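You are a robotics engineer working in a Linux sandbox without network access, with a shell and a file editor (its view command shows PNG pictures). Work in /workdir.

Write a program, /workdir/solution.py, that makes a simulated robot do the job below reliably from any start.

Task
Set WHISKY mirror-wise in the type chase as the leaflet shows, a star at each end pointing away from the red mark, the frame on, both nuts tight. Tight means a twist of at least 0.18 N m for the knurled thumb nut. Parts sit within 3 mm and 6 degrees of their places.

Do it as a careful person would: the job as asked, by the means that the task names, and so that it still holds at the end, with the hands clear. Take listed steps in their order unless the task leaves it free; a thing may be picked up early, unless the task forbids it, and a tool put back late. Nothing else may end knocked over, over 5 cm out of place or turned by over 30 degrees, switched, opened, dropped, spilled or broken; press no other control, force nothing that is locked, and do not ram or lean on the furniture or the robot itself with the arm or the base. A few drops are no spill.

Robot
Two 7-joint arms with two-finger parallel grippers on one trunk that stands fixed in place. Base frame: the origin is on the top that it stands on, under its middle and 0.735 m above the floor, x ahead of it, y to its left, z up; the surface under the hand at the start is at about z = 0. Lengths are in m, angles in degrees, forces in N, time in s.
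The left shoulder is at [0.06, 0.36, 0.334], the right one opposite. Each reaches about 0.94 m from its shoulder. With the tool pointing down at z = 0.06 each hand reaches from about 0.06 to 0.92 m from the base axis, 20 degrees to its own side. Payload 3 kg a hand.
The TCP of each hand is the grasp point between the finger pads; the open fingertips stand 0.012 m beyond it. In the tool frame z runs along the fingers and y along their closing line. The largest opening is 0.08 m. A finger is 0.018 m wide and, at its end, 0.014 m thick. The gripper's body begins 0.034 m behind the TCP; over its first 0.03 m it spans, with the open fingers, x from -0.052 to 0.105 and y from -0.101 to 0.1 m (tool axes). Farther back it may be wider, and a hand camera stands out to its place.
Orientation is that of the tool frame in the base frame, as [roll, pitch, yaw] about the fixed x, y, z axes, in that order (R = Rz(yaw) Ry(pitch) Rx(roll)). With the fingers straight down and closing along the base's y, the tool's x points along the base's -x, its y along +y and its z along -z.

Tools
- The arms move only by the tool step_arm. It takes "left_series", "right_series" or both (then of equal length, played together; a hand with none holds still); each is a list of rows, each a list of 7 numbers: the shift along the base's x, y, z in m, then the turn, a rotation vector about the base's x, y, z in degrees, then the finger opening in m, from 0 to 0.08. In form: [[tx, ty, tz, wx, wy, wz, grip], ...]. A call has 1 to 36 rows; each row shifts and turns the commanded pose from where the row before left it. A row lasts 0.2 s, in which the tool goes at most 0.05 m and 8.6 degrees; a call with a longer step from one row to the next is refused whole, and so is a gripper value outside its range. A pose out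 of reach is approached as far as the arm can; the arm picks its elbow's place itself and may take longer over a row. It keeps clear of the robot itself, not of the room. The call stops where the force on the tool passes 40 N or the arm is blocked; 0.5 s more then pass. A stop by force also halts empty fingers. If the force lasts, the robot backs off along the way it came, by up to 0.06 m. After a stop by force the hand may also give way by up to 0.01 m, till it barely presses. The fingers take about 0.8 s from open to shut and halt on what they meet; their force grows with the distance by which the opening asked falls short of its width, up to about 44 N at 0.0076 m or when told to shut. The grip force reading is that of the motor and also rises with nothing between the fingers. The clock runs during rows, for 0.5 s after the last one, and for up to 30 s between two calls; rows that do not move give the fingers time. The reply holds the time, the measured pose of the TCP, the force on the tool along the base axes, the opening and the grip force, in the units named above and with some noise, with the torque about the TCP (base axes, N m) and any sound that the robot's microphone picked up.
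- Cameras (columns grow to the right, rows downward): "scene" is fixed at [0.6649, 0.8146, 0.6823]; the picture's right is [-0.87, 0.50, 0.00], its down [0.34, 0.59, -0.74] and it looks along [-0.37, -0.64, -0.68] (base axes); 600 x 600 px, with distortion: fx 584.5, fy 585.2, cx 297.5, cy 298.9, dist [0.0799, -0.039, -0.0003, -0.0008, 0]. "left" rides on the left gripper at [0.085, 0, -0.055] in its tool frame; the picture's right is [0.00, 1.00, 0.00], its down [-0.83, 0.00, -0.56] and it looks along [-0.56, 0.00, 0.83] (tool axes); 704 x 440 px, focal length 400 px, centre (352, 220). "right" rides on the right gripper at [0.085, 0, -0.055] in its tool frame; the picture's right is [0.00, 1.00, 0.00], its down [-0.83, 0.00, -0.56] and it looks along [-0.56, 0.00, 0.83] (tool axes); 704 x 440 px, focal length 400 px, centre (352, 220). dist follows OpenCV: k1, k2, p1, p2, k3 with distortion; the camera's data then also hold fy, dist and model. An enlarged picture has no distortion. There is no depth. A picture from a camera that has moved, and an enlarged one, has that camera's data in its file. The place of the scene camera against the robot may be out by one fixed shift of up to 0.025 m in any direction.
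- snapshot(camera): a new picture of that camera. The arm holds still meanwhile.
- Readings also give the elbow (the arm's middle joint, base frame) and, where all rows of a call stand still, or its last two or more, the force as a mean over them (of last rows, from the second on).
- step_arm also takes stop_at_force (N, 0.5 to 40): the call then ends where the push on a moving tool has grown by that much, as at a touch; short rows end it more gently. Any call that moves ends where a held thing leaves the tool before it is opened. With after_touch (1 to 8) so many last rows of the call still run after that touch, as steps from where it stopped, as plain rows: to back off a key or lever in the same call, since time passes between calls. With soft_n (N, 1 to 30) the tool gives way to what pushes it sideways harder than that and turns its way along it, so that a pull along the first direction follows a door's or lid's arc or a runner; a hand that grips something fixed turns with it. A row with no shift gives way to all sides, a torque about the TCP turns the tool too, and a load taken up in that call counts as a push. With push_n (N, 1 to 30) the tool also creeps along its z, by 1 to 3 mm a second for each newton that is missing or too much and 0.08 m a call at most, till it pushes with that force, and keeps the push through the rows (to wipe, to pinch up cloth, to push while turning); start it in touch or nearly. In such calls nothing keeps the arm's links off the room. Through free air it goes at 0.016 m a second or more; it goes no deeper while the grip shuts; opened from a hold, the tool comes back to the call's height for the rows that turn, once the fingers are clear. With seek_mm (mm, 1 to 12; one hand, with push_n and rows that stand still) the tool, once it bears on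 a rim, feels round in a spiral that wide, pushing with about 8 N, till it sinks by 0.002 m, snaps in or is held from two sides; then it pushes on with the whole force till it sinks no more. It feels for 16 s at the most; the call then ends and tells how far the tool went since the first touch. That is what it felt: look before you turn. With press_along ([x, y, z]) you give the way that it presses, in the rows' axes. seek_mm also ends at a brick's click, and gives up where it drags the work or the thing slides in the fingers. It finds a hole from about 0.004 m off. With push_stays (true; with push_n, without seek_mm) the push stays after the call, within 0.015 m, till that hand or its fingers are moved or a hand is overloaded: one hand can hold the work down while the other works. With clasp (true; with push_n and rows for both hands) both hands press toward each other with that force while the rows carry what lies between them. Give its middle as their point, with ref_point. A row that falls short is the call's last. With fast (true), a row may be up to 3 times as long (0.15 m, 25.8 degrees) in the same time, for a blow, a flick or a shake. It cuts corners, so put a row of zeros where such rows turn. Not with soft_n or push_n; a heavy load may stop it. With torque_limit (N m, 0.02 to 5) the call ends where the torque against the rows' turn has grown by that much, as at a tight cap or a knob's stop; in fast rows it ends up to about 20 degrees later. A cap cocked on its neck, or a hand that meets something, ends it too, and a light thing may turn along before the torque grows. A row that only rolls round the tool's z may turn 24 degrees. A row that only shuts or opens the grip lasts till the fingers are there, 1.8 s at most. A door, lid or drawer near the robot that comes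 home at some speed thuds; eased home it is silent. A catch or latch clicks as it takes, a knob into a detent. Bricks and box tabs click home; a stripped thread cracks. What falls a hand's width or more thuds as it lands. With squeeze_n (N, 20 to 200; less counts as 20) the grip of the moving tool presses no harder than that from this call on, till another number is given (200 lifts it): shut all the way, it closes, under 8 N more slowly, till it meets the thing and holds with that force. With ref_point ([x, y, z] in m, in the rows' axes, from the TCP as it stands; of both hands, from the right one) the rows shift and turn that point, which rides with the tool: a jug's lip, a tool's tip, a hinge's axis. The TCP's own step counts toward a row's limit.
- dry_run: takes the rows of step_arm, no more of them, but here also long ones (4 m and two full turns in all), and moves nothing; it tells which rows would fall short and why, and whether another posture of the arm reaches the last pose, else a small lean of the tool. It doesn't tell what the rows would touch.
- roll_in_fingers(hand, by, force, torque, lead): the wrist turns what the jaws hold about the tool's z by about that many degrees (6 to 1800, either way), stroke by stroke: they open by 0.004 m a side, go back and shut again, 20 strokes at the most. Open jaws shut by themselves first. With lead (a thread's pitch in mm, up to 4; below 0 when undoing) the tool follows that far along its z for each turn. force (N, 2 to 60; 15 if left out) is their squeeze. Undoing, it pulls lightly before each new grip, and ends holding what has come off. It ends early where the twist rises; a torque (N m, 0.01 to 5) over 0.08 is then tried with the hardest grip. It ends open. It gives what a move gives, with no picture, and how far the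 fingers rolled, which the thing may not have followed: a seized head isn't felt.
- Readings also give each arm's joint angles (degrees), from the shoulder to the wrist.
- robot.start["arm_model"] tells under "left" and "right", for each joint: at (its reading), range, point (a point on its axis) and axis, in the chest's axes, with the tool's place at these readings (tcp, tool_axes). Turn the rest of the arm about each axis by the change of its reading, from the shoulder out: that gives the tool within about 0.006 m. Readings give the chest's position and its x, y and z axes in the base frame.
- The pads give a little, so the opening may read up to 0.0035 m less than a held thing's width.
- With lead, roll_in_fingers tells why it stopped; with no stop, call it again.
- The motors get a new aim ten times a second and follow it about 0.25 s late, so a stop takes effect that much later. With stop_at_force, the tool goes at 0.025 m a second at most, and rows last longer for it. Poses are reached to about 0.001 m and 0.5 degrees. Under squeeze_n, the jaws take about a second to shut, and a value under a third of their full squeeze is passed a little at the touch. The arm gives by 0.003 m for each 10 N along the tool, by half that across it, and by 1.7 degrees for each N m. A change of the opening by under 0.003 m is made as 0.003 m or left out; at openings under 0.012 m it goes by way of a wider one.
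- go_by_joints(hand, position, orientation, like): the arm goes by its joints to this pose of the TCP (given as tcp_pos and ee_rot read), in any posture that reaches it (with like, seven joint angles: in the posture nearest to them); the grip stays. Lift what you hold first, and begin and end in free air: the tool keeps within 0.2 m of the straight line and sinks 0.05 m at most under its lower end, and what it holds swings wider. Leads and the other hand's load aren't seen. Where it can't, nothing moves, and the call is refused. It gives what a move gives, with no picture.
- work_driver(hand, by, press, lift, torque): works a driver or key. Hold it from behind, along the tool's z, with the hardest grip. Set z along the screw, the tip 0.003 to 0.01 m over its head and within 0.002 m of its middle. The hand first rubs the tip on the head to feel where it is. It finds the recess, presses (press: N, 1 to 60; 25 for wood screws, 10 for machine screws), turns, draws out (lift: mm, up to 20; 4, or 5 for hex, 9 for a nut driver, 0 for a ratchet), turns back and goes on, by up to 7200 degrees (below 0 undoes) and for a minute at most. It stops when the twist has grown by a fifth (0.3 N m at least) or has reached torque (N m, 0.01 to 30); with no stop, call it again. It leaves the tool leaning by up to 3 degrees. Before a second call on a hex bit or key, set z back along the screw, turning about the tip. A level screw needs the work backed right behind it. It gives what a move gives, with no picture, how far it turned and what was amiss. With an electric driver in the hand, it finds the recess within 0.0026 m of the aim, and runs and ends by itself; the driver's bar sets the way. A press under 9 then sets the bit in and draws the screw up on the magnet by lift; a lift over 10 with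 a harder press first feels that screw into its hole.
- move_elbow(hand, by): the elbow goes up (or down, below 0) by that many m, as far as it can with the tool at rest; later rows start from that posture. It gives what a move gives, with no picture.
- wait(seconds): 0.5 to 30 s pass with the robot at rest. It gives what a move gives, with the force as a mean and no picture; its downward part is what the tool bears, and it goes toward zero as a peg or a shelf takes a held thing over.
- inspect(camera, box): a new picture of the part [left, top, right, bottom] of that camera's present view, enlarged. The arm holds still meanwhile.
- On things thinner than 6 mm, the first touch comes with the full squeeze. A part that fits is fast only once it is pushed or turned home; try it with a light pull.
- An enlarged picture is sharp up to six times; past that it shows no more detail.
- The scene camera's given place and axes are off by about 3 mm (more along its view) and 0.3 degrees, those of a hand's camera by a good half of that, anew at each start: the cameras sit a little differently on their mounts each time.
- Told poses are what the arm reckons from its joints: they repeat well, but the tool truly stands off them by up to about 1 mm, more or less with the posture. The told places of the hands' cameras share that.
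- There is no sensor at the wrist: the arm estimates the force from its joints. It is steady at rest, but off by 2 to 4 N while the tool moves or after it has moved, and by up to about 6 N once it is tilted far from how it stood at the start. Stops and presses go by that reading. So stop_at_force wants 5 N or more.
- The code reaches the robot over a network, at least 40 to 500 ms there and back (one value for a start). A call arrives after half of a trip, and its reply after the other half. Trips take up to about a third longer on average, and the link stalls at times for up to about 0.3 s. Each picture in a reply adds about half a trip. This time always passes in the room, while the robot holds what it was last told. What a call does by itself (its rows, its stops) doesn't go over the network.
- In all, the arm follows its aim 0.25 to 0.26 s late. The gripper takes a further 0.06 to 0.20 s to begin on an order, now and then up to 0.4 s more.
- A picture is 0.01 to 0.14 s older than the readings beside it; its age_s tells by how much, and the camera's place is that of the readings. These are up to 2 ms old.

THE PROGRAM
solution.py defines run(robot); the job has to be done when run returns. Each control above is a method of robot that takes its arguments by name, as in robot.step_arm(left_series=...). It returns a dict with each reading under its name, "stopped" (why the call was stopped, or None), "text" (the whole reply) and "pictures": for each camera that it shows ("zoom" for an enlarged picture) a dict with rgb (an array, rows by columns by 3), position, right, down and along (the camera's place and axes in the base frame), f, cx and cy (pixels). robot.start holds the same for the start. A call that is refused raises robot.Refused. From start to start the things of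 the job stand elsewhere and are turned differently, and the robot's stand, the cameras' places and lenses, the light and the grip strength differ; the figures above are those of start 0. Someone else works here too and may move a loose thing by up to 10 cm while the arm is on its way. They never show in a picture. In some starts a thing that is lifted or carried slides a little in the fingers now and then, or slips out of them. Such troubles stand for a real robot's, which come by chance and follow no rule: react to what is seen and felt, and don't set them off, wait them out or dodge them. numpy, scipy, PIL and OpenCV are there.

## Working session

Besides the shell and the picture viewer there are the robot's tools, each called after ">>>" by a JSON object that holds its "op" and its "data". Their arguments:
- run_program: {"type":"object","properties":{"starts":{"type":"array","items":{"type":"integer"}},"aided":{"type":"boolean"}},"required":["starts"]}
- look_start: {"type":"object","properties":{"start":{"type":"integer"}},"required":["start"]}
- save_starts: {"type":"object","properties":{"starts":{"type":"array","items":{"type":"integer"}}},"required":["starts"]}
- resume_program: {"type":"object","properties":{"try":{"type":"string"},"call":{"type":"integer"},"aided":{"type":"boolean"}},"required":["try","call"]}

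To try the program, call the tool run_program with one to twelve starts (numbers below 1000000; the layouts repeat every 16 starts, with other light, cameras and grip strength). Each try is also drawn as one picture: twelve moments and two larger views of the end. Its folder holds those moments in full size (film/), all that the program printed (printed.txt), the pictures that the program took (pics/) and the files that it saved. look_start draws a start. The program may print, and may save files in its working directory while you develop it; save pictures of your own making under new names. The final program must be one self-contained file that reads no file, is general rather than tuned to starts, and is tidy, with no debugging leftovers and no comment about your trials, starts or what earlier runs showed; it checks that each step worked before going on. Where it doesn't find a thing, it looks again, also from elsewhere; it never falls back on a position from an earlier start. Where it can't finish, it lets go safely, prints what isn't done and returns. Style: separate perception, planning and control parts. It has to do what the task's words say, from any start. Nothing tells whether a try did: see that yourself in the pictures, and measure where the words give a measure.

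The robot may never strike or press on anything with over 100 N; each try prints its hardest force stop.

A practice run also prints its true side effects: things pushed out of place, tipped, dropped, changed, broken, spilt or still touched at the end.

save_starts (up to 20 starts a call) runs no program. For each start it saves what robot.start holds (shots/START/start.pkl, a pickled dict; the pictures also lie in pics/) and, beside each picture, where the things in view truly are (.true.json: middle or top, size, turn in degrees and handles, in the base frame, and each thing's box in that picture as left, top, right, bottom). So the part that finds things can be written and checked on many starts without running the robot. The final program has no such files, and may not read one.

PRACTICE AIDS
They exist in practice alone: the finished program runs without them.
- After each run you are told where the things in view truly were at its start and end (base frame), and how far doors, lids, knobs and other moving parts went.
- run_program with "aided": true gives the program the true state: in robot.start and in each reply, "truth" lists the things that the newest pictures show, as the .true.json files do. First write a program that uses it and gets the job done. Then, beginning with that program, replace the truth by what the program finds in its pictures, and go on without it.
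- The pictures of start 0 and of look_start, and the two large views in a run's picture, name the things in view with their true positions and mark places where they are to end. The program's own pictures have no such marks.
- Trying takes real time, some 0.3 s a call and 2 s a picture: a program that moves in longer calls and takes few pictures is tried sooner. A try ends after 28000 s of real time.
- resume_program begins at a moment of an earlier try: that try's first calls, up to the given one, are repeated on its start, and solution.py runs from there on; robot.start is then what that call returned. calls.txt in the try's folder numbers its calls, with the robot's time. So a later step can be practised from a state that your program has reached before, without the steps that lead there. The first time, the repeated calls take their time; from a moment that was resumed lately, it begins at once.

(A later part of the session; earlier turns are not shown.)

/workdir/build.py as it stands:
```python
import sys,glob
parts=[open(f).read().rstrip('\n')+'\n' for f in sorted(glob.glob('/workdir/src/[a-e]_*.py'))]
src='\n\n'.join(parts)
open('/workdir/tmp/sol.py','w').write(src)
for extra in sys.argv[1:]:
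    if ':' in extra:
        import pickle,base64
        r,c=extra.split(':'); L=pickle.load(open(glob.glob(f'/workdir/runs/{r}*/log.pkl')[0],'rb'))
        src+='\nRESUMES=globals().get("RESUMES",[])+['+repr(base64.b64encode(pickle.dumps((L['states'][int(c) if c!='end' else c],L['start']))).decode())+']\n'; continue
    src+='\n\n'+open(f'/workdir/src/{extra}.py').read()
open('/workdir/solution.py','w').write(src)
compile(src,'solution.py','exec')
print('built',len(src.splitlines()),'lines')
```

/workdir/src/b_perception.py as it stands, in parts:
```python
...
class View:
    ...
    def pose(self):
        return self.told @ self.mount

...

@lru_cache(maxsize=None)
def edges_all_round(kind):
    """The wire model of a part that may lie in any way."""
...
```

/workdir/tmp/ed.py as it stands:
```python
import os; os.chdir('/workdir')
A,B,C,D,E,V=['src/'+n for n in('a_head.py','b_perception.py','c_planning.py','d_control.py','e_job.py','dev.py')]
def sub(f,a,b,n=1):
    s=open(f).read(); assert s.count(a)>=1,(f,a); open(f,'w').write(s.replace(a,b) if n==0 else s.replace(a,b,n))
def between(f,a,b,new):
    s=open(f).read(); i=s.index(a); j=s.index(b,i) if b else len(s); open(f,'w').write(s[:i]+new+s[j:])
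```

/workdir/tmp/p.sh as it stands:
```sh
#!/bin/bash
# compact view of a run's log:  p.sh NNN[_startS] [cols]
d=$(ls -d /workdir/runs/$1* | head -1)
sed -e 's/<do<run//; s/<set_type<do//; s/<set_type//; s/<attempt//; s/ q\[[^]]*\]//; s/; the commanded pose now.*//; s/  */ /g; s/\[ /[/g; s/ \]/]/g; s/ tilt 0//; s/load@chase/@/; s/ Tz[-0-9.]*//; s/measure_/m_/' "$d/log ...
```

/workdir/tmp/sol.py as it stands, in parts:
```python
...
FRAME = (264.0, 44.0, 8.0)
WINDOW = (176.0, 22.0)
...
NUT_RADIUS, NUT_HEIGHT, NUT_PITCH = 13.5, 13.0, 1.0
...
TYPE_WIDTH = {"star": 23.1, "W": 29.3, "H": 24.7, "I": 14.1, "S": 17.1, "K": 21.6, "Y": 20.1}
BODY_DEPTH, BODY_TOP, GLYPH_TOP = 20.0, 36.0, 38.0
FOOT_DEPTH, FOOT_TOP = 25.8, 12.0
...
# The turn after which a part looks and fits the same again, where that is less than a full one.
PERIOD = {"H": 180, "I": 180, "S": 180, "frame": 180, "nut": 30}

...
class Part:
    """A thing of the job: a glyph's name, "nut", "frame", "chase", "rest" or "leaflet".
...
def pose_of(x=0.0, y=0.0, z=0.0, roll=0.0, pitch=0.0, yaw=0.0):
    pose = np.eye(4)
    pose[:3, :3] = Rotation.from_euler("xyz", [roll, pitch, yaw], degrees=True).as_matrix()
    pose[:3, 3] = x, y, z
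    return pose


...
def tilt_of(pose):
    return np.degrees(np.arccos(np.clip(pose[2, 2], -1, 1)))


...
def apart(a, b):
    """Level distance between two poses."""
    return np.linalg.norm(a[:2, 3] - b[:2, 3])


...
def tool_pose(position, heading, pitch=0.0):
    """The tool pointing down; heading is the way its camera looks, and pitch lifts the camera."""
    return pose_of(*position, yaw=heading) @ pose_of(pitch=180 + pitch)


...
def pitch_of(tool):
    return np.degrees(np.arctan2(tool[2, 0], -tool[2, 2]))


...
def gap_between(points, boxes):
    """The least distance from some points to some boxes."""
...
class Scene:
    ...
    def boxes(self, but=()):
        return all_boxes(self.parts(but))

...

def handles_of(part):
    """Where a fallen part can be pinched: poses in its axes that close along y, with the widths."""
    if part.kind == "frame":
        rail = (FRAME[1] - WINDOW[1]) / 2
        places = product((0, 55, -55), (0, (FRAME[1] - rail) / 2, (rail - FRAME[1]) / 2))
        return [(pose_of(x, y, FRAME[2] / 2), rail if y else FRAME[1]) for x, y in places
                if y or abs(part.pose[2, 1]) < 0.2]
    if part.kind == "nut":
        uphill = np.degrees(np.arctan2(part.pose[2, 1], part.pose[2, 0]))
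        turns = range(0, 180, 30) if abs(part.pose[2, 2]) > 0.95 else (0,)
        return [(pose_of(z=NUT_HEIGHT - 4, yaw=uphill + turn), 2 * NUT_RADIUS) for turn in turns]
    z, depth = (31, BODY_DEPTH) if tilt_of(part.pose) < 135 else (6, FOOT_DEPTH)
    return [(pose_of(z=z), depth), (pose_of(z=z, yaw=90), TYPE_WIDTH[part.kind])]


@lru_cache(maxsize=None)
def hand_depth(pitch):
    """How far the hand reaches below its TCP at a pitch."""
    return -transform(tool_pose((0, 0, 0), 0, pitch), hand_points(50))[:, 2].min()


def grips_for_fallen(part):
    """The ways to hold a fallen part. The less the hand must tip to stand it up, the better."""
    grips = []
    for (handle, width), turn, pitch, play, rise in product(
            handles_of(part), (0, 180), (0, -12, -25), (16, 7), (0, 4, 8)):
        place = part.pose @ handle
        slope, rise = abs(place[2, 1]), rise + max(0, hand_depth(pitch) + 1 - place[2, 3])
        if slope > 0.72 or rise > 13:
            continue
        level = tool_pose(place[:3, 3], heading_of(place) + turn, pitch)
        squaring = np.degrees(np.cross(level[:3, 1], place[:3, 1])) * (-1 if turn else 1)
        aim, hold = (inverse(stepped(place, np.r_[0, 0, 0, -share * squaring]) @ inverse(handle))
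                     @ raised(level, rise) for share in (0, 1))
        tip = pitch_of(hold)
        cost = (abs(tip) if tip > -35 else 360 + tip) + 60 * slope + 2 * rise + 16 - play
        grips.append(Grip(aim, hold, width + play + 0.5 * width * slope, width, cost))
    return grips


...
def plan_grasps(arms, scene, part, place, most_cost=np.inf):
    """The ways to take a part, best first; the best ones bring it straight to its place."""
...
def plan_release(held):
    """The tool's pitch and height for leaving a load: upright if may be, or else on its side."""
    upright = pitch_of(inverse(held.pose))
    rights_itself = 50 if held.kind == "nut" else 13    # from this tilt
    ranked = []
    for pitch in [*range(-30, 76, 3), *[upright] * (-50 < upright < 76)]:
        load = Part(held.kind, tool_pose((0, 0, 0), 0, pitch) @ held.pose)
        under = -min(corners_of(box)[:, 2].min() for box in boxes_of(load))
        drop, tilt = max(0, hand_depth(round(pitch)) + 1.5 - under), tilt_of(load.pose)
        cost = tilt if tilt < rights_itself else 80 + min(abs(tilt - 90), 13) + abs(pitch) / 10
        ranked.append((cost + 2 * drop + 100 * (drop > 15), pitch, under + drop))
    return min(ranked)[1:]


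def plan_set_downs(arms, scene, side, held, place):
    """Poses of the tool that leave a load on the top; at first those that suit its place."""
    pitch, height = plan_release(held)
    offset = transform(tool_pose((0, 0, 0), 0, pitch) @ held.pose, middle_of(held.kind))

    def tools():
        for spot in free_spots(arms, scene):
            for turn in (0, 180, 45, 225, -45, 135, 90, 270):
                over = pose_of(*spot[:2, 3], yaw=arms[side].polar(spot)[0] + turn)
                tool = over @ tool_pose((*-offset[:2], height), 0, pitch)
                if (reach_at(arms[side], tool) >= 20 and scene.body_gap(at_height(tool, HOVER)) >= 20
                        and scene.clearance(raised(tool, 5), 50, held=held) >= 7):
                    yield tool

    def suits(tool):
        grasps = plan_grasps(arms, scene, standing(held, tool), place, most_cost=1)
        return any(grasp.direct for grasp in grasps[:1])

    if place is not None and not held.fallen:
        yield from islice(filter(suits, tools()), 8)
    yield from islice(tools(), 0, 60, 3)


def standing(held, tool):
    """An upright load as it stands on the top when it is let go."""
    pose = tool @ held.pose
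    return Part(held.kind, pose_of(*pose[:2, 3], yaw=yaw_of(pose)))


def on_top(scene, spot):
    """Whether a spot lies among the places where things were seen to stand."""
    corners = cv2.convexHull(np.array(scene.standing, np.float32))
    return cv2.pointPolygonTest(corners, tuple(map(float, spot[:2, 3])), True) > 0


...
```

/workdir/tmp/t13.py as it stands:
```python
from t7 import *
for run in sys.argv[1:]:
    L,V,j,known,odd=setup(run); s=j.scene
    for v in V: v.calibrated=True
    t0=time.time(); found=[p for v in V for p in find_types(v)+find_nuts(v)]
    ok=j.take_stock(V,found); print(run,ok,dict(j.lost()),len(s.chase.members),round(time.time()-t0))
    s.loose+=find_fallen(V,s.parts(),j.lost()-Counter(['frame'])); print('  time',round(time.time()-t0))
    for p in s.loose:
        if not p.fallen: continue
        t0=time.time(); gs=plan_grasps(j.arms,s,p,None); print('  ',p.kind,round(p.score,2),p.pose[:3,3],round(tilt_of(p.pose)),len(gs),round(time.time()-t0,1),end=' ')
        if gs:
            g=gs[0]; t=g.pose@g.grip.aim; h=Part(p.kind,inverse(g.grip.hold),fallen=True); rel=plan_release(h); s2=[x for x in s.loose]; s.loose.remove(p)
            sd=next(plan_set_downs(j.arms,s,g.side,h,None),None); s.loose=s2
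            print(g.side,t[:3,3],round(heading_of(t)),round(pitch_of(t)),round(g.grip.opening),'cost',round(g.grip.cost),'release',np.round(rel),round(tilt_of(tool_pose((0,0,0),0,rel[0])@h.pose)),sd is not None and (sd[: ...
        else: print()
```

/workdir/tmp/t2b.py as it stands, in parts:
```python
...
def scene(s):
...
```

```bash
cd /workdir && cat > tmp/e5.py <<'E'
from ed import *
sub(C,"    for pitch in [*range(-30, 76, 3), *[upright] * (-50 < upright < 76)]:","    for pitch in [*range(-30, 76, 3), np.clip(upright, -50, 75)]:")
sub(C,"(0, -12, -25), (16, 7), (0, 4, 8)):","pitches, (16, 7), (0, 4, 8, 12)):")
sub(C,'''stand it up, the better."""
    grips = []
''','''stand it up, the better."""
    grips, pitches = [], (0,) if part.kind == "frame" else (0, -12, -25)
''')
E
PYTHONPATH=tmp python3 tmp/e5.py && python3 build.py dev 033_start6:end 033_start7:end 033_start8:end 033_start10:end x1; cd tmp; python3 t13.py 033_start6 033_start7 033_start8 033_start10
```

```text
built 2213 lines
033_start6 False {'I': 1, 'S': 1, 'K': 1, 'star': 1} 3 13
  time 34
   frame 0.79 [544.71 284.97  12.79] 6 16 2.1 left [595.18 311.99  30.74] 44 0 28 cost 30 release [ 0. 16.] 0 (array([399.82, 402.47,  16.01]), 10)
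   S 0.94 [326.16 322.32   8.54] 89 16 0.3 right [298.59 336.48  17.  ] -27 0 36 cost 107 release [ 0. 17.] 89 (array([214.4 , 177.83,  17.01]), 74)
   I 0.94 [391.32 485.66   5.93] 88 16 0.3 left [394.8  454.87  17.  ] 96 0 36 cost 111 release [ 0. 18.] 88 (array([387.34, 404.65,  18.12]), 8)
   K 0.89 [474.11 307.77  23.79] 97 0 0.9 
   star 0.83 [376.52 317.78  14.86] 98 24 0.6 left [396.15 341.36  15.68] -130 -25 39 cost 84 release [66. 32.] 7 (array([398.91, 352.32,  32.27]), 43)
033_start7 False {'I': 1, 'K': 1, 'star': 1, 'nut': 2} 3 12
  time 32
   frame 0.83 [532.49 258.94  12.88] 8 24 2.2 left [488.98 222.57  34.79] -124 0 28 cost 35 release [ 4. 16.] 0 (array([418.48, 413.03,  15.97]), 11)
   I 0.97 [501.62 354.3   21.79] 59 24 0.4 left [521.04 336.02  45.58] -45 -25 36 cost 294 release [ 6. 14.] 90 (array([402.49, 363.45,  14.38]), -179)
   nut 0.88 [379.72 491.3   13.24] 179 24 1.1 left [379.83 491.09  15.68] -61 -25 43 cost 179 release [ 0. 20.] 156 (array([422.44, 363.65,  20.  ]), 1)
   nut 0.82 [307.29  98.1   13.78] 177 24 1.4 left [307.71  98.09  15.68] 178 -25 43 cost 174 release [ 0. 21.] 152 (array([422.05, 363.64,  21.27]), 1)
   K 0.76 [319.97 229.18  14.96] 93 24 0.5 right [310.77 199.63  19.68] 73 -25 36 cost 84 release [66. 31.] 2 (array([304.68, 188.65,  31.3 ]), -159)
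033_start8 False {'K': 1, 'nut': 2} 3 12
  time 22
   frame 0.85 [394.25 138.45   5.59] 15 24 1.4 left [444.98 165.64  17.  ] -135 0 28 cost 40 release [ 0. 16.] 0 (array([179.3 , -33.23,  15.96]), -171)
   nut 0.85 [336.05 196.74  20.85] 64 0 0.7 
   K 0.79 [73.3  35.64 31.33] 130 24 0.4 left [53.23 22.8  23.68] -151 -25 38 cost 234 release [ 0. 20.] 155 False
   nut 0.78 [146.49  45.43  14.05] 177 24 1.3 left [146.88  45.6   15.68] 173 -25 43 cost 175 release [57. 21.] 96 (array([182.93,  22.03,  20.83]), -70)
033_start10 False {'K': 1, 'nut': 1} 3 12
  time 22
   frame 0.85 [448.04 211.98   9.59] 30 12 1.4 left [497.55 240.92  13.  ] -133 0 21 cost 56 release [ 0. 14.] 1 (array([261.85,  59.16,  13.5 ]), 165)
   K 0.95 [299.69 180.43  14.18] 98 18 0.3 right [280.06 204.03  18.61] 130 -12 38 cost 268 release [-21.  22.] 89 (array([214.39, 156.43,  22.08]), 73)
   nut 0.89 [305.49 124.96  12.1 ] 176 0 1.1 
```

```bash
cd /workdir && cat > tmp/e6.py <<'E'
from ed import *
sub(A,'"nut": 30}','"nut": 15}')
between(C,'def handles_of(part):','@lru_cache(maxsize=None)\ndef hand_depth','''def handles_of(part):
    """Where a fallen part can be pinched.

    Each handle is a pose in the part's axes that closes along y, the width there, and how far
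    over it the TCP may be.
    """
    if part.kind == "frame":
        rail = (FRAME[1] - WINDOW[1]) / 2
        places = product((0, 55, -55), (0, (FRAME[1] - rail) / 2, (rail - FRAME[1]) / 2))
        return [(pose_of(x, y, FRAME[2] / 2), rail if y else FRAME[1], 12) for x, y in places
                if y or abs(part.pose[2, 1]) < 0.2]
    if part.kind == "nut":
        uphill = np.degrees(np.arctan2(part.pose[2, 1], part.pose[2, 0]))
        turns = range(0, 180, 10) if abs(part.pose[2, 2]) > 0.95 else (0,)
        return [(pose_of(z=NUT_HEIGHT / 2, roll=90), NUT_HEIGHT, 20)] + [
            (pose_of(z=NUT_HEIGHT - 4, yaw=uphill + turn), 2 * NUT_RADIUS, 12) for turn in turns]
    z, depth = (31, BODY_DEPTH) if tilt_of(part.pose) < 135 else (6, FOOT_DEPTH)
    width = TYPE_WIDTH[part.kind]
    return [(pose_of(z=z), depth, 8 + width / 2), (pose_of(z=z, yaw=90), width, 8 + depth / 2)]


''')
between(C,'    for (handle, width), turn','        level = tool_pose(place','''    for (handle, width, most), turn, pitch, play, rise in product(
            handles_of(part), (0, 180), pitches, (16, 7), range(0, 21, 4)):
        place = part.pose @ handle
        slope, rise = abs(place[2, 1]), rise + max(0, hand_depth(pitch) + 1 - place[2, 3])
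        if slope > 0.72 or rise > most:
            continue
''')
sub(C,"        tip = pitch_of(hold)\n","        tip = pitch_of(hold) if abs(hold[2, 1]) < 0.5 else 180\n")
sub(C,"rights_itself = 50 if held.kind == \"nut\" else 13 ","rights_itself = 50 if held.kind == \"nut\" else 17 ")
sub(C,"cost = tilt if tilt < rights_itself else 80 + min(abs(tilt - 90), 13) + abs(pitch) / 10","cost = tilt if tilt < rights_itself else 80 + 40 * (abs(tilt - 90) > 12) + abs(pitch) / 10")
between(C,"    def suits(tool):","    yield from islice(tools(), 0","""    def suits(tool):
        part = Part(held.kind, tool @ held.pose, fallen=True)
        if tilt_of(part.pose) > 60:
            return bool(plan_grasps(arms, scene, part, None, most_cost=90))
        grasps = plan_grasps(arms, scene, standing(held, tool), place, most_cost=1)
        return any(grasp.direct or place is None for grasp in grasps[:1])

    yield from islice(filter(suits, islice(tools(), 150)), 8)
""")
E
PYTHONPATH=tmp python3 tmp/e6.py && python3 build.py dev 033_start6:end 033_start7:end 033_start8:end 033_start10:end x1; cd tmp; python3 t13.py 033_start6 033_start7 033_start8 033_start10 | grep -v frame
```

```text
built 2221 lines
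033_start6 False {'I': 1, 'S': 1, 'K': 1, 'star': 1} 3 13
  time 34
   S 0.94 [326.16 322.32   8.54] 89 22 0.5 right [298.59 336.48  17.  ] -27 0 36 cost 107 release [75. 40.] 14 (array([220.06, 185.11,  40.08]), -61)
   I 0.94 [391.32 485.66   5.93] 88 20 0.4 left [394.8  454.87  17.  ] 96 0 36 cost 111 release [72. 37.] 16 (array([222.01, 184.7 ,  37.05]), -47)
   K 0.89 [474.11 307.77  23.79] 97 4 1.4 left [449.24 289.71  35.78] 36 0 38 cost 130 release [ 0. 27.] 97 (array([463.17, 412.53,  26.56]), -129)
   star 0.83 [376.52 317.78  14.86] 98 24 1.3 left [396.15 341.36  15.68] -130 -25 39 cost 84 release [66. 32.] 7 (array([398.91, 352.32,  32.27]), 43)
033_start7 False {'I': 1, 'K': 1, 'star': 1, 'nut': 2} 3 15
  time 42
   I 0.97 [501.62 354.3   21.79] 59 24 0.6 left [521.04 336.02  45.58] -45 -25 36 cost 294 release [ 0. 17.] 84 (array([403.28, 363.45,  17.33]), -179)
   nut 0.88 [379.72 491.3   13.24] 179 24 2.8 left [379.83 491.09  15.68] -61 -25 43 cost 179 release [57. 21.] 99 (array([247.65, 238.09,  20.6 ]), -121)
   nut 0.82 [307.29  98.1   13.78] 177 24 3.2 left [307.71  98.09  15.68] 178 -25 43 cost 174 release [51. 20.] 101 (array([287.07, 278.06,  19.98]), 24)
   K 0.76 [319.97 229.18  14.96] 93 24 0.8 right [310.77 199.63  19.68] 73 -25 36 cost 84 release [66. 31.] 2 (array([304.68, 188.65,  31.3 ]), -159)
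033_start8 False {'K': 1, 'nut': 2} 3 14
  time 25
   nut 0.85 [336.05 196.74  20.85] 64 24 1.9 left [340.05 192.49  43.72] 43 0 32 cost 246 release [ 0. 39.] 89 False
   K 0.79 [73.3  35.64 31.33] 130 24 0.6 left [53.23 22.8  23.68] -151 -25 38 cost 234 release [ 0. 20.] 155 False
   nut 0.78 [146.49  45.43  14.05] 177 24 4.3 left [146.88  45.6   15.68] 173 -25 43 cost 175 release [51. 22.] 102 (array([182.87,  22.19,  22.04]), -70)
033_start10 False {'K': 1, 'nut': 1} 3 13
  time 26
   K 0.95 [299.69 180.43  14.18] 98 24 0.6 right [280.06 204.03  18.61] 130 -12 38 cost 268 release [-9. 19.] 101 (array([207.85, 134.52,  19.48]), -107)
   nut 0.89 [305.49 124.96  12.1 ] 176 10 3.0 left [305.99 124.65  13.  ] -132 0 44 cost 203 release [ 0. 14.] 179 (array([269.75,  91.61,  14.08]), -52)
```

```bash
cd /workdir && cat > tmp/e7.py <<'E'
from ed import *
between(C,"    spots = [scene.chase.pose @ pose_of(x, y)","def plan_release",'''    ranked = []
    for x, y in product(range(-320, 321, 40), range(-280, 1, 40)):
        spot = scene.chase.pose @ pose_of(x, y)
        gap = gap_between(spot[None, :3, 3], scene.boxes())
        if gap >= 30 and on_top(scene, spot):
            ranked.append(((gap < 50, apart(spot, scene.chase.pose) + apart(spot, middle) / 2), spot))
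    return [spot for _, spot in sorted(ranked, key=lambda pair: pair[0])]


''')
E
PYTHONPATH=tmp python3 tmp/e7.py && python3 build.py dev 033_start6:end 033_start7:end 033_start8:end 033_start10:end x1
```

```text
built 2223 lines
```

>>> {"op": "resume_program", "data": {"try": "033_start6", "call": 289, "aided": true}}

```text
start 6: the program ran to its end; ended at 463 s after 24 calls; force stops 0; side effects: none; picture: runs/035_start6/film.png
truly, at the start (base frame, m): steel type chase middle [0.457, 0.282, 0.022], turned -138.0 degrees; brass star type middle [0.305, 0.339, 0.019], turned 31.0 degrees; brass letter y type middle [0.3, 0.264, 0.019], turned 141.0 degrees; brass letter k type middle [0.625, 0.471, 0.019], turned 145.0 degrees; brass letter s type middle [0.359, 0.316, 0.019], turned -166.0 degrees; brass letter i type middle [0.367, 0.428, 0.019], turned -67.0 degrees; brass letter h type middle [0.296, 0.183, 0.019], turned 139.0 degrees; brass letter w type middle [0.289, 0.405, 0.019], turned 75.0 degrees; brass star type middle [0.429, 0.517, 0.019], turned 117.0 degrees; orange clamp frame middle [0.592, 0.281, 0.018], turned -135.0 degrees; knurled thumb nut middle [0.451, 0.148, 0.007], turned 136.0 degrees; knurled thumb nut middle [0.332, 0.081, 0.007], turned 119.0 degrees; strap stamp leaflet middle [0.637, 0.097, 0.133], turned -133.0 degrees; frame rest middle [0.592, 0.281, 0.007], turned -135.0 degrees; small carton of snaps middle [0.432, -0.289, 0.029], turned -138.0 degrees
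truly, at the end (base frame, m): steel type chase middle [0.457, 0.282, 0.022], turned -138.0 degrees; brass star type middle [0.393, 0.24, 0.03], turned -138.0 degrees; brass letter y type middle [0.3, 0.264, 0.019], turned 141.0 degrees; brass letter k type middle [0.458, 0.297, 0.023], turned 126.0 degrees; brass letter s type middle [0.309, 0.331, 0.009], turned -29.0 degrees; brass letter i type middle [0.393, 0.467, 0.007], turned 97.0 degrees; brass letter h type middle [0.433, 0.275, 0.03], turned -138.0 degrees; brass letter w type middle [0.412, 0.257, 0.03], turned -138.0 degrees; brass star type middle [0.388, 0.333, 0.012], turned 140.0 degrees; orange clamp frame middle [0.544, 0.285, 0.017], turned -136.0 degrees; knurled thumb nut middle [0.294, 0.179, 0.007], turned -177.0 degrees; knurled thumb nut middle [0.186, 0.077, 0.007], turned -31.0 degrees; frame rest middle [0.592, 0.281, 0.007], turned -135.0 degrees; strap stamp leaflet middle [0.637, 0.097, 0.133], turned -133.0 degrees
Traceback (most recent call last):
  File "solution.py", line 2193, in run
    try: globals().get('experiment', _run)(_Robot(robot))
         ~~~~~~~~~~~~~~~~~~~~~~~~~~~~~~~~~^^^^^^^^^^^^^^^
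  File "solution.py", line 2223, in experiment
    job.attempt(stand)
    ~~~~~~~~~~~^^^^^^^
  File "solution.py", line 2047, in attempt
    return step(*arguments)
  File "solution.py", line 2219, in stand
    job.survey()
    ~~~~~~~~~~^^
  File "solution.py", line 2180, in _dev_survey
    try: return _survey(self, *a, **k)
                ~~~~~~~^^^^^^^^^^^^^^^
  File "solution.py", line 1687, in survey
    complete = len(views) >= 4 and self.take_stock(views, found)
                                   ~~~~~~~~~~~~~~~^^^^^^^^^^^^^^
  File "solution.py", line 1720, in take_stock
    scene.loose[0] = find_fallen_frame(views[1:], scene.parts(but=[frame]), frame)
                     ~~~~~~~~~~~~~~~~~^^^^^^^^^^^^^^^^^^^^^^^^^^^^^^^^^^^^^^^^^^^^
  File "solution.py", line 896, in find_fallen_frame
    part = fit_fallen([Outlines(view, known) for view in views], "frame", flat.pose, known)
  File "solution.py", line 890, in fit_fallen
    fit = fit_edges([one.view for one in near], part, (1.5, 1.5, 1.5, 2, 2, 2), all_boxes(known), 0.6)
TypeError: fit_edges() takes from 3 to 4 positional arguments but 5 were given
```

```bash
cd /workdir && sed -i 's/all_boxes(known), 0.6)/all_boxes(known), blur=0.6)/' src/b_perception.py && python3 build.py dev 033_start6:end 033_start7:end 033_start8:end 033_start10:end x1
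```

```text
built 2223 lines
```

>>> {"op": "resume_program", "data": {"try": "033_start6", "call": 289, "aided": true}}

```text
start 6: the program ran to its end; ended at 2422 s after 1081 calls; force stops 0; side effects: none; picture: runs/036_start6/film.png
truly, at the start (base frame, m): steel type chase middle [0.457, 0.282, 0.022], turned -138.0 degrees; brass star type middle [0.305, 0.339, 0.019], turned 31.0 degrees; brass letter y type middle [0.3, 0.264, 0.019], turned 141.0 degrees; brass letter k type middle [0.625, 0.471, 0.019], turned 145.0 degrees; brass letter s type middle [0.359, 0.316, 0.019], turned -166.0 degrees; brass letter i type middle [0.367, 0.428, 0.019], turned -67.0 degrees; brass letter h type middle [0.296, 0.183, 0.019], turned 139.0 degrees; brass letter w type middle [0.289, 0.405, 0.019], turned 75.0 degrees; brass star type middle [0.429, 0.517, 0.019], turned 117.0 degrees; orange clamp frame middle [0.592, 0.281, 0.018], turned -135.0 degrees; knurled thumb nut middle [0.451, 0.148, 0.007], turned 136.0 degrees; knurled thumb nut middle [0.332, 0.081, 0.007], turned 119.0 degrees; strap stamp leaflet middle [0.637, 0.097, 0.133], turned -133.0 degrees; frame rest middle [0.592, 0.281, 0.007], turned -135.0 degrees; small carton of snaps middle [0.432, -0.289, 0.029], turned -138.0 degrees
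truly, at the end (base frame, m): steel type chase middle [0.457, 0.282, 0.022], turned -138.0 degrees; brass star type middle [0.393, 0.24, 0.03], turned -138.0 degrees; brass letter y type middle [0.3, 0.264, 0.019], turned 141.0 degrees; brass letter k type middle [0.284, 0.356, 0.019], turned 135.0 degrees; brass letter s type middle [0.22, 0.184, 0.019], turned 119.0 degrees; brass letter i type middle [0.374, 0.371, 0.007], turned 176.0 degrees; brass letter h type middle [0.433, 0.275, 0.03], turned -138.0 degrees; brass letter w type middle [0.412, 0.257, 0.03], turned -138.0 degrees; brass star type middle [0.388, 0.333, 0.012], turned 141.0 degrees; orange clamp frame middle [0.456, 0.407, 0.018], turned 53.0 degrees; knurled thumb nut middle [0.294, 0.179, 0.007], turned -177.0 degrees; knurled thumb nut middle [0.186, 0.077, 0.007], turned -31.0 degrees
Setback: the frame slipped out of the fingers.
Setback: the right hand did not get where it was to go.
Setback: the right hand did not get where it was to go.
Setback: the fingers met something beside the K.
Setback: the fingers met something beside the K.
Setback: the fingers met something beside the K.
Setback: the fingers met something beside the K.
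```

```bash
cd /workdir && tmp/p.sh 036 170 | grep -v "follow<go_by\|find_frame\|seen [a-zA-Z]* [0-9]\|confirm" | head -150
```

```text
 seen frame FALLEN 0.81 [544.68 285.03 12.59 -5.02 -0.27 44.43] truth -0.5 0.5 2.6 yaw 0.4 tilt 6
 seen S FALLEN 0.97 [326.12 322.14 8.51 -89.33 88.62 63.16] truth 19.3 0.6 8.5 yaw -87.8 tilt 90
 seen K FALLEN 0.89 [473.74 307.68 23.42 -96.87 0.27 126.14] truth -0.6 -19.0 16.4 yaw 0.1 tilt 97
 seen star FALLEN 0.84 [376.46 317.98 15.24 97.88 0.67 140.07] truth -0.8 18.9 18.2 yaw 0.1 tilt 97
 fit20 frame m_fallen<take<take_any move [-1.8 -0.41 2.85 -1.71 0.66 0.15] support [0.71 0.84 0.72 0.56 0.64 0.81] truth 1.3 0.6 5.5 yaw 0.5 tilt 6
#57 556s l follow<take<take_any n4 [594.2 311.2 69.6] h44.5 p-0.2 F[-0.5, -2.1, -0.6] w27.0 
#58 559s l feel_to<take<take_any n10 [594.5 311.3 32.1] h44.3 p0.1 F[-1.1, 0.1, 4.4] w27.4 
#59 560s l settle<take<take_any n5 [594.6 311.3 31.9] h44.3 p0.0 F[-2.5, -0.5, 9.8] w27.4 
#60 562s l settle<take<take_any n5 [594.6 311.2 31.9] h44.2 p0.0 F[-0.1, 1.6, 9.7] w27.4 
#61 564s l shut<take<take_any n2 [594.2 311.7 30.7] h44.4 p0.1 F[0.8, 0.5, 7.3] w10.6 
DROPTRUTH [('K', [458, 297, 23], 97), ('S', [309, 331, 9], 90), ('I', [393, 467, 7], 90), ('star', [388, 333, 12], 97), ('frame', [546, 286, 17], 6), ('rest', [596, 279, 
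#64 565s l lift<take<take_any n7 [593.3 310.8 78.7] h44.3 p0.1 F[0.1, -2.6, 0.1] w0.0 !
PRINT Setback: the frame slipped out of the fingers.
#65 568s l open<recover n1 [593.2 310.8 78.6] h44.3 p0.2 F[0.1, -2.6, -0.1] w8.0 
#66 570s l lift<recover n4 [593.2 310.8 100.] h44.3 p0.2 F[-1.1, -1.7, 0.4] w8.0 
 seen frame FALLEN 0.78 [546.57 285.77 12.16 -5.85 0.09 48.65] truth -0.2 0.6 2.2 yaw -0.4 tilt 6
 seen S FALLEN 0.94 [326. 322.16 8.69 -64.13 88.7 88.79] truth 19.2 0.5 8.7 yaw -62.2 tilt 90
 seen star FALLEN 0.84 [376.4 317.78 15.2 98.1 -0.62 140.03] truth -0.9 19.1 18.2 yaw 0.0 tilt 97
 seen K FALLEN 0.83 [474.45 308.41 24.05 -101.82 -0.91 126.74] truth -0.4 -20.0 17.0 yaw 0.7 tilt 97
 seen frame FALLEN 0.80 [546.53 285.81 12.43 -5.77 0.11 48.65] truth -0.2 0.5 2.4 yaw -0.4 tilt 6
 seen S FALLEN 0.93 [326.02 322.16 8.68 -73.99 89.1 78.81] truth 19.2 0.5 8.7 yaw -72.2 tilt 90
 seen star FALLEN 0.87 [474.37 306.91 24.08 -97.08 -0.29 125.5] truth -82.9 -35.5 27.1 yaw -14.5 tilt 97
 seen K FALLEN 0.82 [392.38 487.03 6.03 -161.53 -87.13 -102.44] truth 192.3 -58.6 -1.0 yaw 131.6 tilt 97
 fit61 frame m_fallen<take<take_any move [1.17 -0.07 2.96 -0.79 -0.45 -0.02] support [0.83 0.85 0.85 0.58 0.84 0.83] truth -1.4 0.3 5.4 yaw -0.3 tilt 6
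#168 797s l follow<take<take_any n4 [522. 235.2 69.7] h-131.3 p0.1 F[-1.5, -0.4, -1.2] w27.0 
#169 799s l feel_to<take<take_any n10 [522.5 234.3 31.6] h-131.3 p-0.1 F[-1.9, -0.9, 6.2] w27.4 
#170 801s l settle<take<take_any n5 [522.7 234.3 31.8] h-131.3 p0.1 F[-1.4, -1.9, 6.9] w27.4 
#171 803s l settle<take<take_any n5 [522.9 234.6 31.8] h-131.1 p-0.2 F[-2.0, -1.4, 9.2] w27.4 
#172 804s l shut<take<take_any n2 [524.2 233.1 31.1] h-131.4 p0.1 F[2.5, -5.3, 6.1] w10.6 
#173 806s l lift<take<take_any n7 [521.4 234.8 96.6] h-131.1 p-0.2 F[-1.5, -1.6, -0.4] w10.6 @ [-68.97 66.25 80.27 -0.11 0.31 -173.04] 
HELD frame 0.11299311051277544 (np.float64(0.11299311051277544), np.float64(16.00653651599212))
#174 808s l lift<set_down<stand n2 [521.5 235.1 100.4] h-131.1 p-0.2 F[-1.7, -0.4, -0.7] w10.6 @ [-69.25 66.09 84.07 -0.11 0.31 -173.04] 
 fit62 frame m_load<set_down<stand move [5.08 0.3 -4.92 -0.79 1.93 0.13] support [0.14 0.66 0.49 0.39 0.61 0.71] truth -5.4 -0.3 9.1 yaw 0.0 tilt 5
 fit63 frame m_load<set_down<stand move [7.65 -0.11 -4.9 -3.78 2.72 0.1] support [0. 0.73 0.7 0.44 0.66 0.7] truth -8.0 0.1 9.1 yaw -0.0 tilt 5
#178 819s l feel_to<set_down<stand n17 [477.5 456.9 28.] h51.7 p0.0 F[-0.4, -0.7, -1.6] w10.6 @ [-80.84 -79.66 11.95 0.19 0.11 9.76] 
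#179 820s l feel_to<set_down<stand n9 [477.5 456.8 25.3] h51.7 p-0.1 F[0.2, -0.2, 1.5] w10.6 @ [-80.8 -79.59 9.15 0.19 0.21 9.76] stopped in row 4 (left hand): the force 
#180 822s l open<set_down<stand n1 [477.4 456.8 25.3] h51.7 p-0.1 F[0.0, -0.2, 1.1] w26.6 
#181 824s l lift<set_down<stand n7 [477. 456.4 99.9] h51.7 p-0.1 F[0.3, -1.1, -0.4] w26.6 
 seen S FALLEN 0.96 [325.94 322.34 8.41 -75.67 88.61 77.08] truth 19.0 0.6 8.4 yaw -73.9 tilt 90
 seen K FALLEN 0.73 [391.58 486.94 7.36 -103.89 84.28 171.13] truth 192.7 -57.9 0.4 yaw 45.1 tilt 97
#234 DRY 17 right hand would fall short: row 14, 15, 16 (row 14: the arm would meet the other arm; short by 0.01 m and 1.0 degrees; another posture of the arm reaches the
#235 DRY 17 right hand would fall short: row 14, 15, 16 (row 14: the arm would meet the other arm; short by 0.021 m and 0.0 degrees; another posture of the arm reaches th
PRINT Setback: the right hand did not get where it was to go.
#238 928s r open<recover n1 [302.2 329. 103.7] h23.1 p-0.1 F[2.0, -0.4, 1.8] w44.1 
 seen S FALLEN 0.95 [325.98 322. 8.75 67.72 -89.1 -95.01] truth 19.2 0.4 8.8 yaw -66.0 tilt 90
 seen K FALLEN 0.74 [392.02 486.96 5.93 165.74 87.06 82.09] truth 192.5 -58.3 -1.1 yaw -43.9 tilt 97
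 seen S FALLEN 0.93 [391.87 485.64 5.06 67.51 85.93 -15.11] truth -2.5 175.4 5.1 yaw 13.9 tilt 90
 seen K FALLEN 0.85 [474.66 308.37 25.28 -102.09 0.17 126.64] truth -0.6 -20.2 18.3 yaw 0.6 tilt 97
 seen star FALLEN 0.83 [326.17 323.12 6.41 -54.68 85.39 97.65] truth 41.0 47.3 9.4 yaw -42.4 tilt 97
 fit112 S m_fallen<take<take_any move [2.21 -0.79 -3.02 0.82 2.85 -2.49] support [0.78 0.84 0.81 0.72 0.64 0.24] truth -4.8 177.4 2.7 yaw 81.7 tilt 90
#346 1127s l follow<take<take_any n4 [394.8 456.5 70.2] h97.6 p-0.3 F[0.2, -1.0, -0.2] w36.1 
#347 1130s l feel_to<take<take_any n13 [395. 455.4 16.9] h97.1 p0.2 F[-1.3, 0.3, -0.2] w36.1 
#348 1132s l shut<take<take_any n2 [394.9 455.4 16.9] h97.1 p0.1 F[-1.5, 0.1, -0.3] w19.8 
#349 1134s l lift<take<take_any n8 [394.4 455.2 99.6] h97.1 p0.2 F[0.7, -0.4, -1.4] w19.8 @ [-87.31 -185.12 87.55 -9.59 88.21 45.47] 
HELD S 88.43922047268893 (72, np.float64(37.049174100475334))
 fit113 S m_load<set_down<stand move [0.46 0.16 -1.56 0. 1.99 0.] support [0.76 0.82 0.65 0.7 0.71 0.24] truth -4.6 176.3 87.0 yaw -1.9 tilt 90
#353 1141s l feel_to<set_down<stand n12 [390.6 355.5 66.4] h133.1 p74.9 F[-2.5, -4.6, 2.4] w19.8 @ [-0.22 -84.69 31.74 -0.08 15.53 91.04] stopped in row 9 (left hand): th
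#354 1142s l feel_to<set_down<stand n16 [390.2 355.2 66.5] h133.1 p74.9 F[-2.2, -5.2, 1.9] w19.8 @ [0.3 -84.74 31.84 -0.13 15.53 91.04] stopped in row 3 (left hand): the 
#355 1144s l open<set_down<stand n1 [390.2 355.1 66.4] h133.1 p74.9 F[-2.2, -5.4, 0.0] w35.7 
#356 1145s l lift<set_down<stand n4 [390. 354.9 99.6] h133.1 p74.9 F[-1.3, -5.0, 0.4] w35.7 
 seen S FALLEN 0.95 [326.04 322.13 8.97 -76.13 88.9 76.66] truth 19.2 0.5 9.0 yaw -74.3 tilt 90
 fit130 S m_fallen<take<take_any move [1.09 -0.9 -0. 0.13 0.56 0.71] support [0.7 0.81 0.75 0.75 0.62 0.23] truth 19.2 1.4 7.9 yaw 51.4 tilt 90
#411 1246s r follow<take<take_any n4 [298.4 338.4 69.9] h-27.1 p0.0 F[1.0, 1.3, 2.6] w36.1 
#412 1249s r feel_to<take<take_any n13 [298.6 336.7 17.1] h-27.1 p0.0 F[0.9, -0.5, 2.0] w36.1 
#413 1251s r settle<take<take_any n5 [298.5 337.4 17.] h-27.5 p-0.1 F[1.3, 1.0, 0.2] w36.1 
#414 1252s r shut<take<take_any n2 [298.5 337.4 17.] h-27.5 p-0.1 F[1.4, 0.9, 0.4] w19.8 
#415 1254s r lift<take<take_any n8 [298.3 337.2 99.7] h-27.5 p0.0 F[0.1, 0.9, -0.8] w19.8 @ [69.96 -107.2 91.67 37.2 89.67 -32.33] 
HELD S 89.73659472733748 (75, np.float64(40.081285937418116))
 fit131 S m_load<set_down<stand move [-0.28 -0.43 -0.76 -0. 1.49 0.] support [0.77 0.75 0.74 0.64 0.74 0.2] truth -12.6 14.8 8.9 yaw -61.7 tilt 90
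PRINT Setback: the right hand did not get where it was to go.
 fit132 S m_load<set_down<recover move [2.29 0.73 0.65 0. -1.27 -0.] support [0.75 0.62 0.74 0.6 0.72 0.25] truth -7.5 0.1 3.3 yaw 0.6 tilt 26
#426 1270s r feel_to<set_down<recover n12 [221.1 183.5 51.9] h-60.7 p75.0 F[3.7, 4.2, 2.5] w19.8 @ [240.94 -75.44 19.2 -0.03 14.96 -102.73] 
#427 1273s r feel_to<set_down<recover n9 [220.9 183.5 39.4] h-61.3 p74.9 F[3.7, 3.9, 1.6] w19.8 @ [241.1 -75.52 6.69 -0. 15.06 -103.33] 
#428 1274s r open<set_down<recover n1 [220.8 183.5 39.5] h-61.3 p74.9 F[3.7, 3.9, 2.7] w35.7 
#429 1276s r lift<set_down<recover n6 [221.3 183. 99.4] h-61.3 p74.9 F[3.2, 2.6, 0.4] w35.7 
#430 1277s r open<recover n1 [221.4 183. 99.3] h-61.3 p74.9 F[3.2, 2.6, 0.3] w43.7 
 seen K FALLEN 0.73 [379.12 352.31 5.73 -65.13 -87.8 -10.04] truth 91.1 31.3 -1.3 yaw -136.0 tilt 97
 seen star FALLEN 0.86 [474.17 306.83 23.78 -96.6 0.11 125.89] truth -82.2 -36.1 26.8 yaw -14.1 tilt 96
 seen K FALLEN 0.74 [379.75 351.78 6.95 -175.11 -86.7 100.9] truth 90.3 31.1 -0.0 yaw -25.1 tilt 97
 fit165 star m_fallen<take<take_any move [1. -0.11 -1.19 0.75 -0.01 0.21] support [0.64 0.66 0.68 0.38 0.58 0.19] truth -81.5 -37.5 27.0 yaw -14.1 tilt 96
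#536 1466s l follow<take<take_any n4 [449.6 290.2 70.7] h36.0 p0.2 F[-0.7, -0.8, 0.0] w39.5 
#537 1469s l feel_to<take<take_any n9 [449.5 290.4 35.6] h35.5 p-0.2 F[-0.2, -0.3, 0.5] w39.5 
#538 1470s l shut<take<take_any n2 [449.5 290.5 35.8] h35.5 p-0.2 F[-0.5, 0.7, 0.8] w21.3 
#539 1472s l lift<take<take_any n6 [449.6 290.1 100.] h35.5 p-0.1 F[0.1, -0.6, -1.1] w21.3 @ [-30.78 3.28 87.62 -96.7 -0.3 -96.46] 
HELD star 96.59679050159778 (0, np.float64(26.63184312413697))
 fit166 star m_load<set_down<stand move [1.51 -2.46 1.06 -0.07 -0. 0.] support [0.54 0.68 0.64 0.67 0.4 0.23] truth -80.0 -36.4 92.9 yaw -14.5 tilt 96
#543 1483s l feel_to<set_down<stand n15 [465.7 406. 47.1] h-174.0 p-0.0 F[-0.5, 0.6, 1.1] w21.3 @ [-64.87 -91.59 36.99 -96.67 -0.2 54.04] stopped in row 13 (left hand): t
#544 1485s l feel_to<set_down<stand n14 [466.1 406.1 47.] h-174.0 p-0.0 F[-0.9, 0.2, 0.9] w21.3 @ [-65.23 -91.4 36.89 -96.67 -0.2 54.04] stopped in row 3 (left hand): the
#545 1486s l open<set_down<stand n1 [466. 406. 46.9] h-174.0 p-0.0 F[-0.9, 0.0, 0.3] w37.2 
#546 1488s l lift<set_down<stand n6 [465.3 405.6 100.1] h-174.0 p-0.0 F[-1.4, 0.2, -0.2] w37.2 
 seen K FALLEN 0.82 [436.83 404.1 36.81 -99.02 -4.02 -83.8] truth -0.0 -18.3 19.8 yaw 0.2 tilt 102
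 fit183 K m_fallen<take<take_any move [-0.28 -1.1 -1. -2.7 0.1 -0.42] support [0.82 0.8 0.83 0.78 0.78 0.32] truth -0.4 -19.1 21.0 yaw 0.2 tilt 102
#600 1585s l follow<take<take_any n4 [465.6 407.8 70.6] h-173.8 p-25.0 F[-1.3, 1.4, 0.8] w38.0 
#601 1588s l feel_to<take<take_any n10 [467.1 406.5 37.3] h-173.7 p-24.9 F[0.0, 0.4, 2.7] w38.0 stopped in row 10 (left hand): the force on the tool changed by as much as
PRINT Setback: the fingers met something beside the K.
#602 1589s l open<recover n1 [467.4 406.7 36.9] h-173.7 p-24.9 F[0.1, 0.5, 1.9] w46.0 
#603 1591s l lift<recover n6 [466.3 406.6 99.5] h-173.7 p-24.9 F[-2.0, -1.0, 0.2] w46.0 
 seen K FALLEN 0.78 [438.91 402.57 36.73 98.88 4.04 97.06] truth -0.7 -17.1 19.7 yaw -179.9 tilt 102
 seen star FALLEN 0.72 [379.67 351.51 7.17 145.94 85.61 -108.71] truth 18.9 -9.6 10.2 yaw 111.3 tilt 96
 seen K FALLEN 0.82 [438.81 402.77 36.19 -99.07 -4.01 -83.62] truth -0.9 -17.2 19.2 yaw -0.6 tilt 102
 fit216 K m_fallen<take<take_any move [0.66 -1.29 -0.97 -2.45 -0.73 -0.65] support [0.84 0.81 0.83 0.78 0.78 0.33] truth -0.3 -18.0 20.7 yaw 0.2 tilt 102
#706 1774s l follow<take<take_any n4 [467.9 405.3 70.3] h-173.3 p-25.0 F[-1.6, -1.8, 0.7] w38.8 
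#707 1777s l feel_to<take<take_any n10 [468.9 404.8 37.] h-173.8 p-25.0 F[1.8, -1.3, 2.8] w38.8 stopped in row 10 (left hand): the force on the tool changed by as much as
PRINT Setback: the fingers met something beside the K.
#708 1778s l open<recover n1 [469.2 404.9 36.5] h-173.8 p-25.0 F[1.5, -0.5, 2.1] w46.7 
#709 1780s l lift<recover n6 [467.9 404.8 100.] h-173.8 p-25.0 F[-1.7, -0.3, -0.8] w46.7 
 seen K FALLEN 0.81 [440.48 401.95 36.76 -99.03 -4.17 -82.79] truth -0.1 -17.6 19.8 yaw 0.2 tilt 102
 seen K FALLEN 0.84 [440.65 402.44 36.23 98.68 3.89 96.35] truth -0.6 -17.4 19.2 yaw 179.3 tilt 102
 fit249 K m_fallen<take<take_any move [-0.13 1.48 -1.32 2.99 0.55 -0.57] support [0.71 0.73 0.7 0.67 0.61 0.31] truth -0.6 -18.5 20.9 yaw 180.0 tilt 102
#811 1959s l follow<take<take_any n4 [468.1 405.2 69.6] h-173.7 p-24.9 F[-2.4, 1.7, -1.0] w38.4 
#812 1961s l feel_to<take<take_any n10 [469.8 404.8 36.8] h-173.5 p-25.1 F[0.0, 0.9, 2.8] w38.4 stopped in row 10 (left hand): the force on the tool changed by as much as
PRINT Setback: the fingers met something beside the K.
#813 1962s l open<recover n1 [469.8 405.1 36.1] h-173.5 p-25.1 F[0.1, 1.0, 0.0] w46.4 
#814 1964s l lift<recover n6 [469. 405.2 99.9] h-173.5 p-25.1 F[-0.2, 0.1, -0.4] w46.4 
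 seen K FALLEN 0.82 [441.02 402.25 36.63 -98.68 -3.9 -82.94] truth -0.5 -18.1 19.6 yaw 0.1 tilt 102
 seen star FALLEN 0.72 [379.11 352.19 5.92 -103.99 -88.27 29.32] truth 19.8 -9.8 8.9 yaw -110.7 tilt 96
 seen K FALLEN 0.85 [441.28 402.61 35.62 -98.95 -4.18 -83.69] truth -0.8 -17.8 18.6 yaw -0.7 tilt 102
 fit280 K m_fallen<take<take_any move [0.64 -2.03 -1.34 -2.6 -1.01 -0.32] support [0.84 0.81 0.82 0.78 0.78 0.33] truth -0.3 -18.8 20.9 yaw 0.4 tilt 102
#916 2144s l follow<take<take_any n4 [468.8 405.4 70.] h-173.7 p-24.9 F[0.2, -0.3, 0.5] w38.8 
#917 2146s l feel_to<take<take_any n10 [469.7 404.7 36.9] h-173.8 p-25.2 F[0.7, 0.2, 5.0] w38.8 stopped in row 10 (left hand): the force on the tool changed by as much as
PRINT Setback: the fingers met something beside the K.
#918 2148s l open<recover n1 [469.9 404.7 36.1] h-173.7 p-25.2 F[0.3, 0.5, 3.2] w46.7 
#919 2150s l lift<recover n6 [469. 405.3 100.2] h-173.8 p-25.1 F[-1.3, 0.4, 1.5] w46.7 
 seen K FALLEN 0.92 [441.72 401.28 36.12 97.98 -0.53 96.89] truth -0.5 -18.4 18.1 yaw 179.9 tilt 99
 seen K FALLEN 0.85 [441.82 401.46 35.88 -97.19 0.69 -83.79] truth -0.7 -18.2 17.9 yaw -0.8 tilt 99
 seen star FALLEN 0.72 [379.04 352.34 5.8 60.49 87.25 165.43] truth 19.9 -9.8 8.8 yaw 25.4 tilt 96
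 fit309 K m_fallen<take<take_any move [-0.13 -0.68 -0.4 -1.56 0.1 -0.5] support [0.85 0.85 0.86 0.79 0.79 0.34] truth -0.8 -18.5 18.6 yaw -0.8 tilt 99
#1021 2327s l follow<take<take_any n4 [471.5 405.3 70.3] h-173.6 p-24.9 F[-0.7, 0.9, 0.1] w38.4 
#1022 2330s l feel_to<take<take_any n10 [472.6 404.1 35.9] h-173.6 p-24.9 F[-1.5, 0.3, 3.5] w38.4 stopped in row 10 (left hand): the force on the tool changed by as much 
#1023 2331s l shut<take<take_any n2 [472.7 403.9 35.6] h-173.7 p-24.9 F[-1.7, -0.3, 3.4] w21.3 
#1024 2333s l lift<take<take_any n6 [472.1 403.9 99.8] h-173.7 p-24.9 F[0.5, 1.0, -1.6] w21.3 @ [-67.82 -87.49 103.63 -97.09 0.09 54.25] 
HELD K 72.18794906115012 (66, np.float64(32.20987772081069))
 fit310 K m_load<set_down<stand move [-0.49 2.11 -1.51 -1.27 0. -0.] support [0.71 0.83 0.63 0.77 0.68 0.25] truth 0.2 -18.4 18.7 yaw 0.3 tilt 98
#1028 2344s l feel_to<set_down<stand n13 [284.6 357.7 45.1] h44.1 p69.3 F[-3.3, -1.0, 2.3] w21.3 @ [77.91 -160.23 12.52 -4.15 -0.14 -87.88] 
#1029 2347s l feel_to<set_down<stand n8 [283.9 356.7 36.] h43.9 p68.3 F[-3.3, -2.7, 0.9] w21.3 @ [78.53 -159.31 3.44 -5.13 1.03 -88.1] stopped in row 8 (left hand): the f
#1030 2348s l open<set_down<stand n1 [283.9 356.7 36.] h43.9 p68.3 F[-3.2, -3.1, 1.5] w37.2 
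#1031 2350s l lift<set_down<stand n6 [283.8 356.7 99.7] h44.0 p68.3 F[-3.4, -2.4, 1.4] w37.2 
fitted star [74.62 -0.18 11. -0. 0. -0.]
fitted W [49.36 -0.5 11. 0. -0. -0.1]
fitted H [22.88 0.38 11. 0. -0. -0.01]
fitted I [5.37 1.44 11. -0. -0. -0.18]
real time 2035 cpu 953
```

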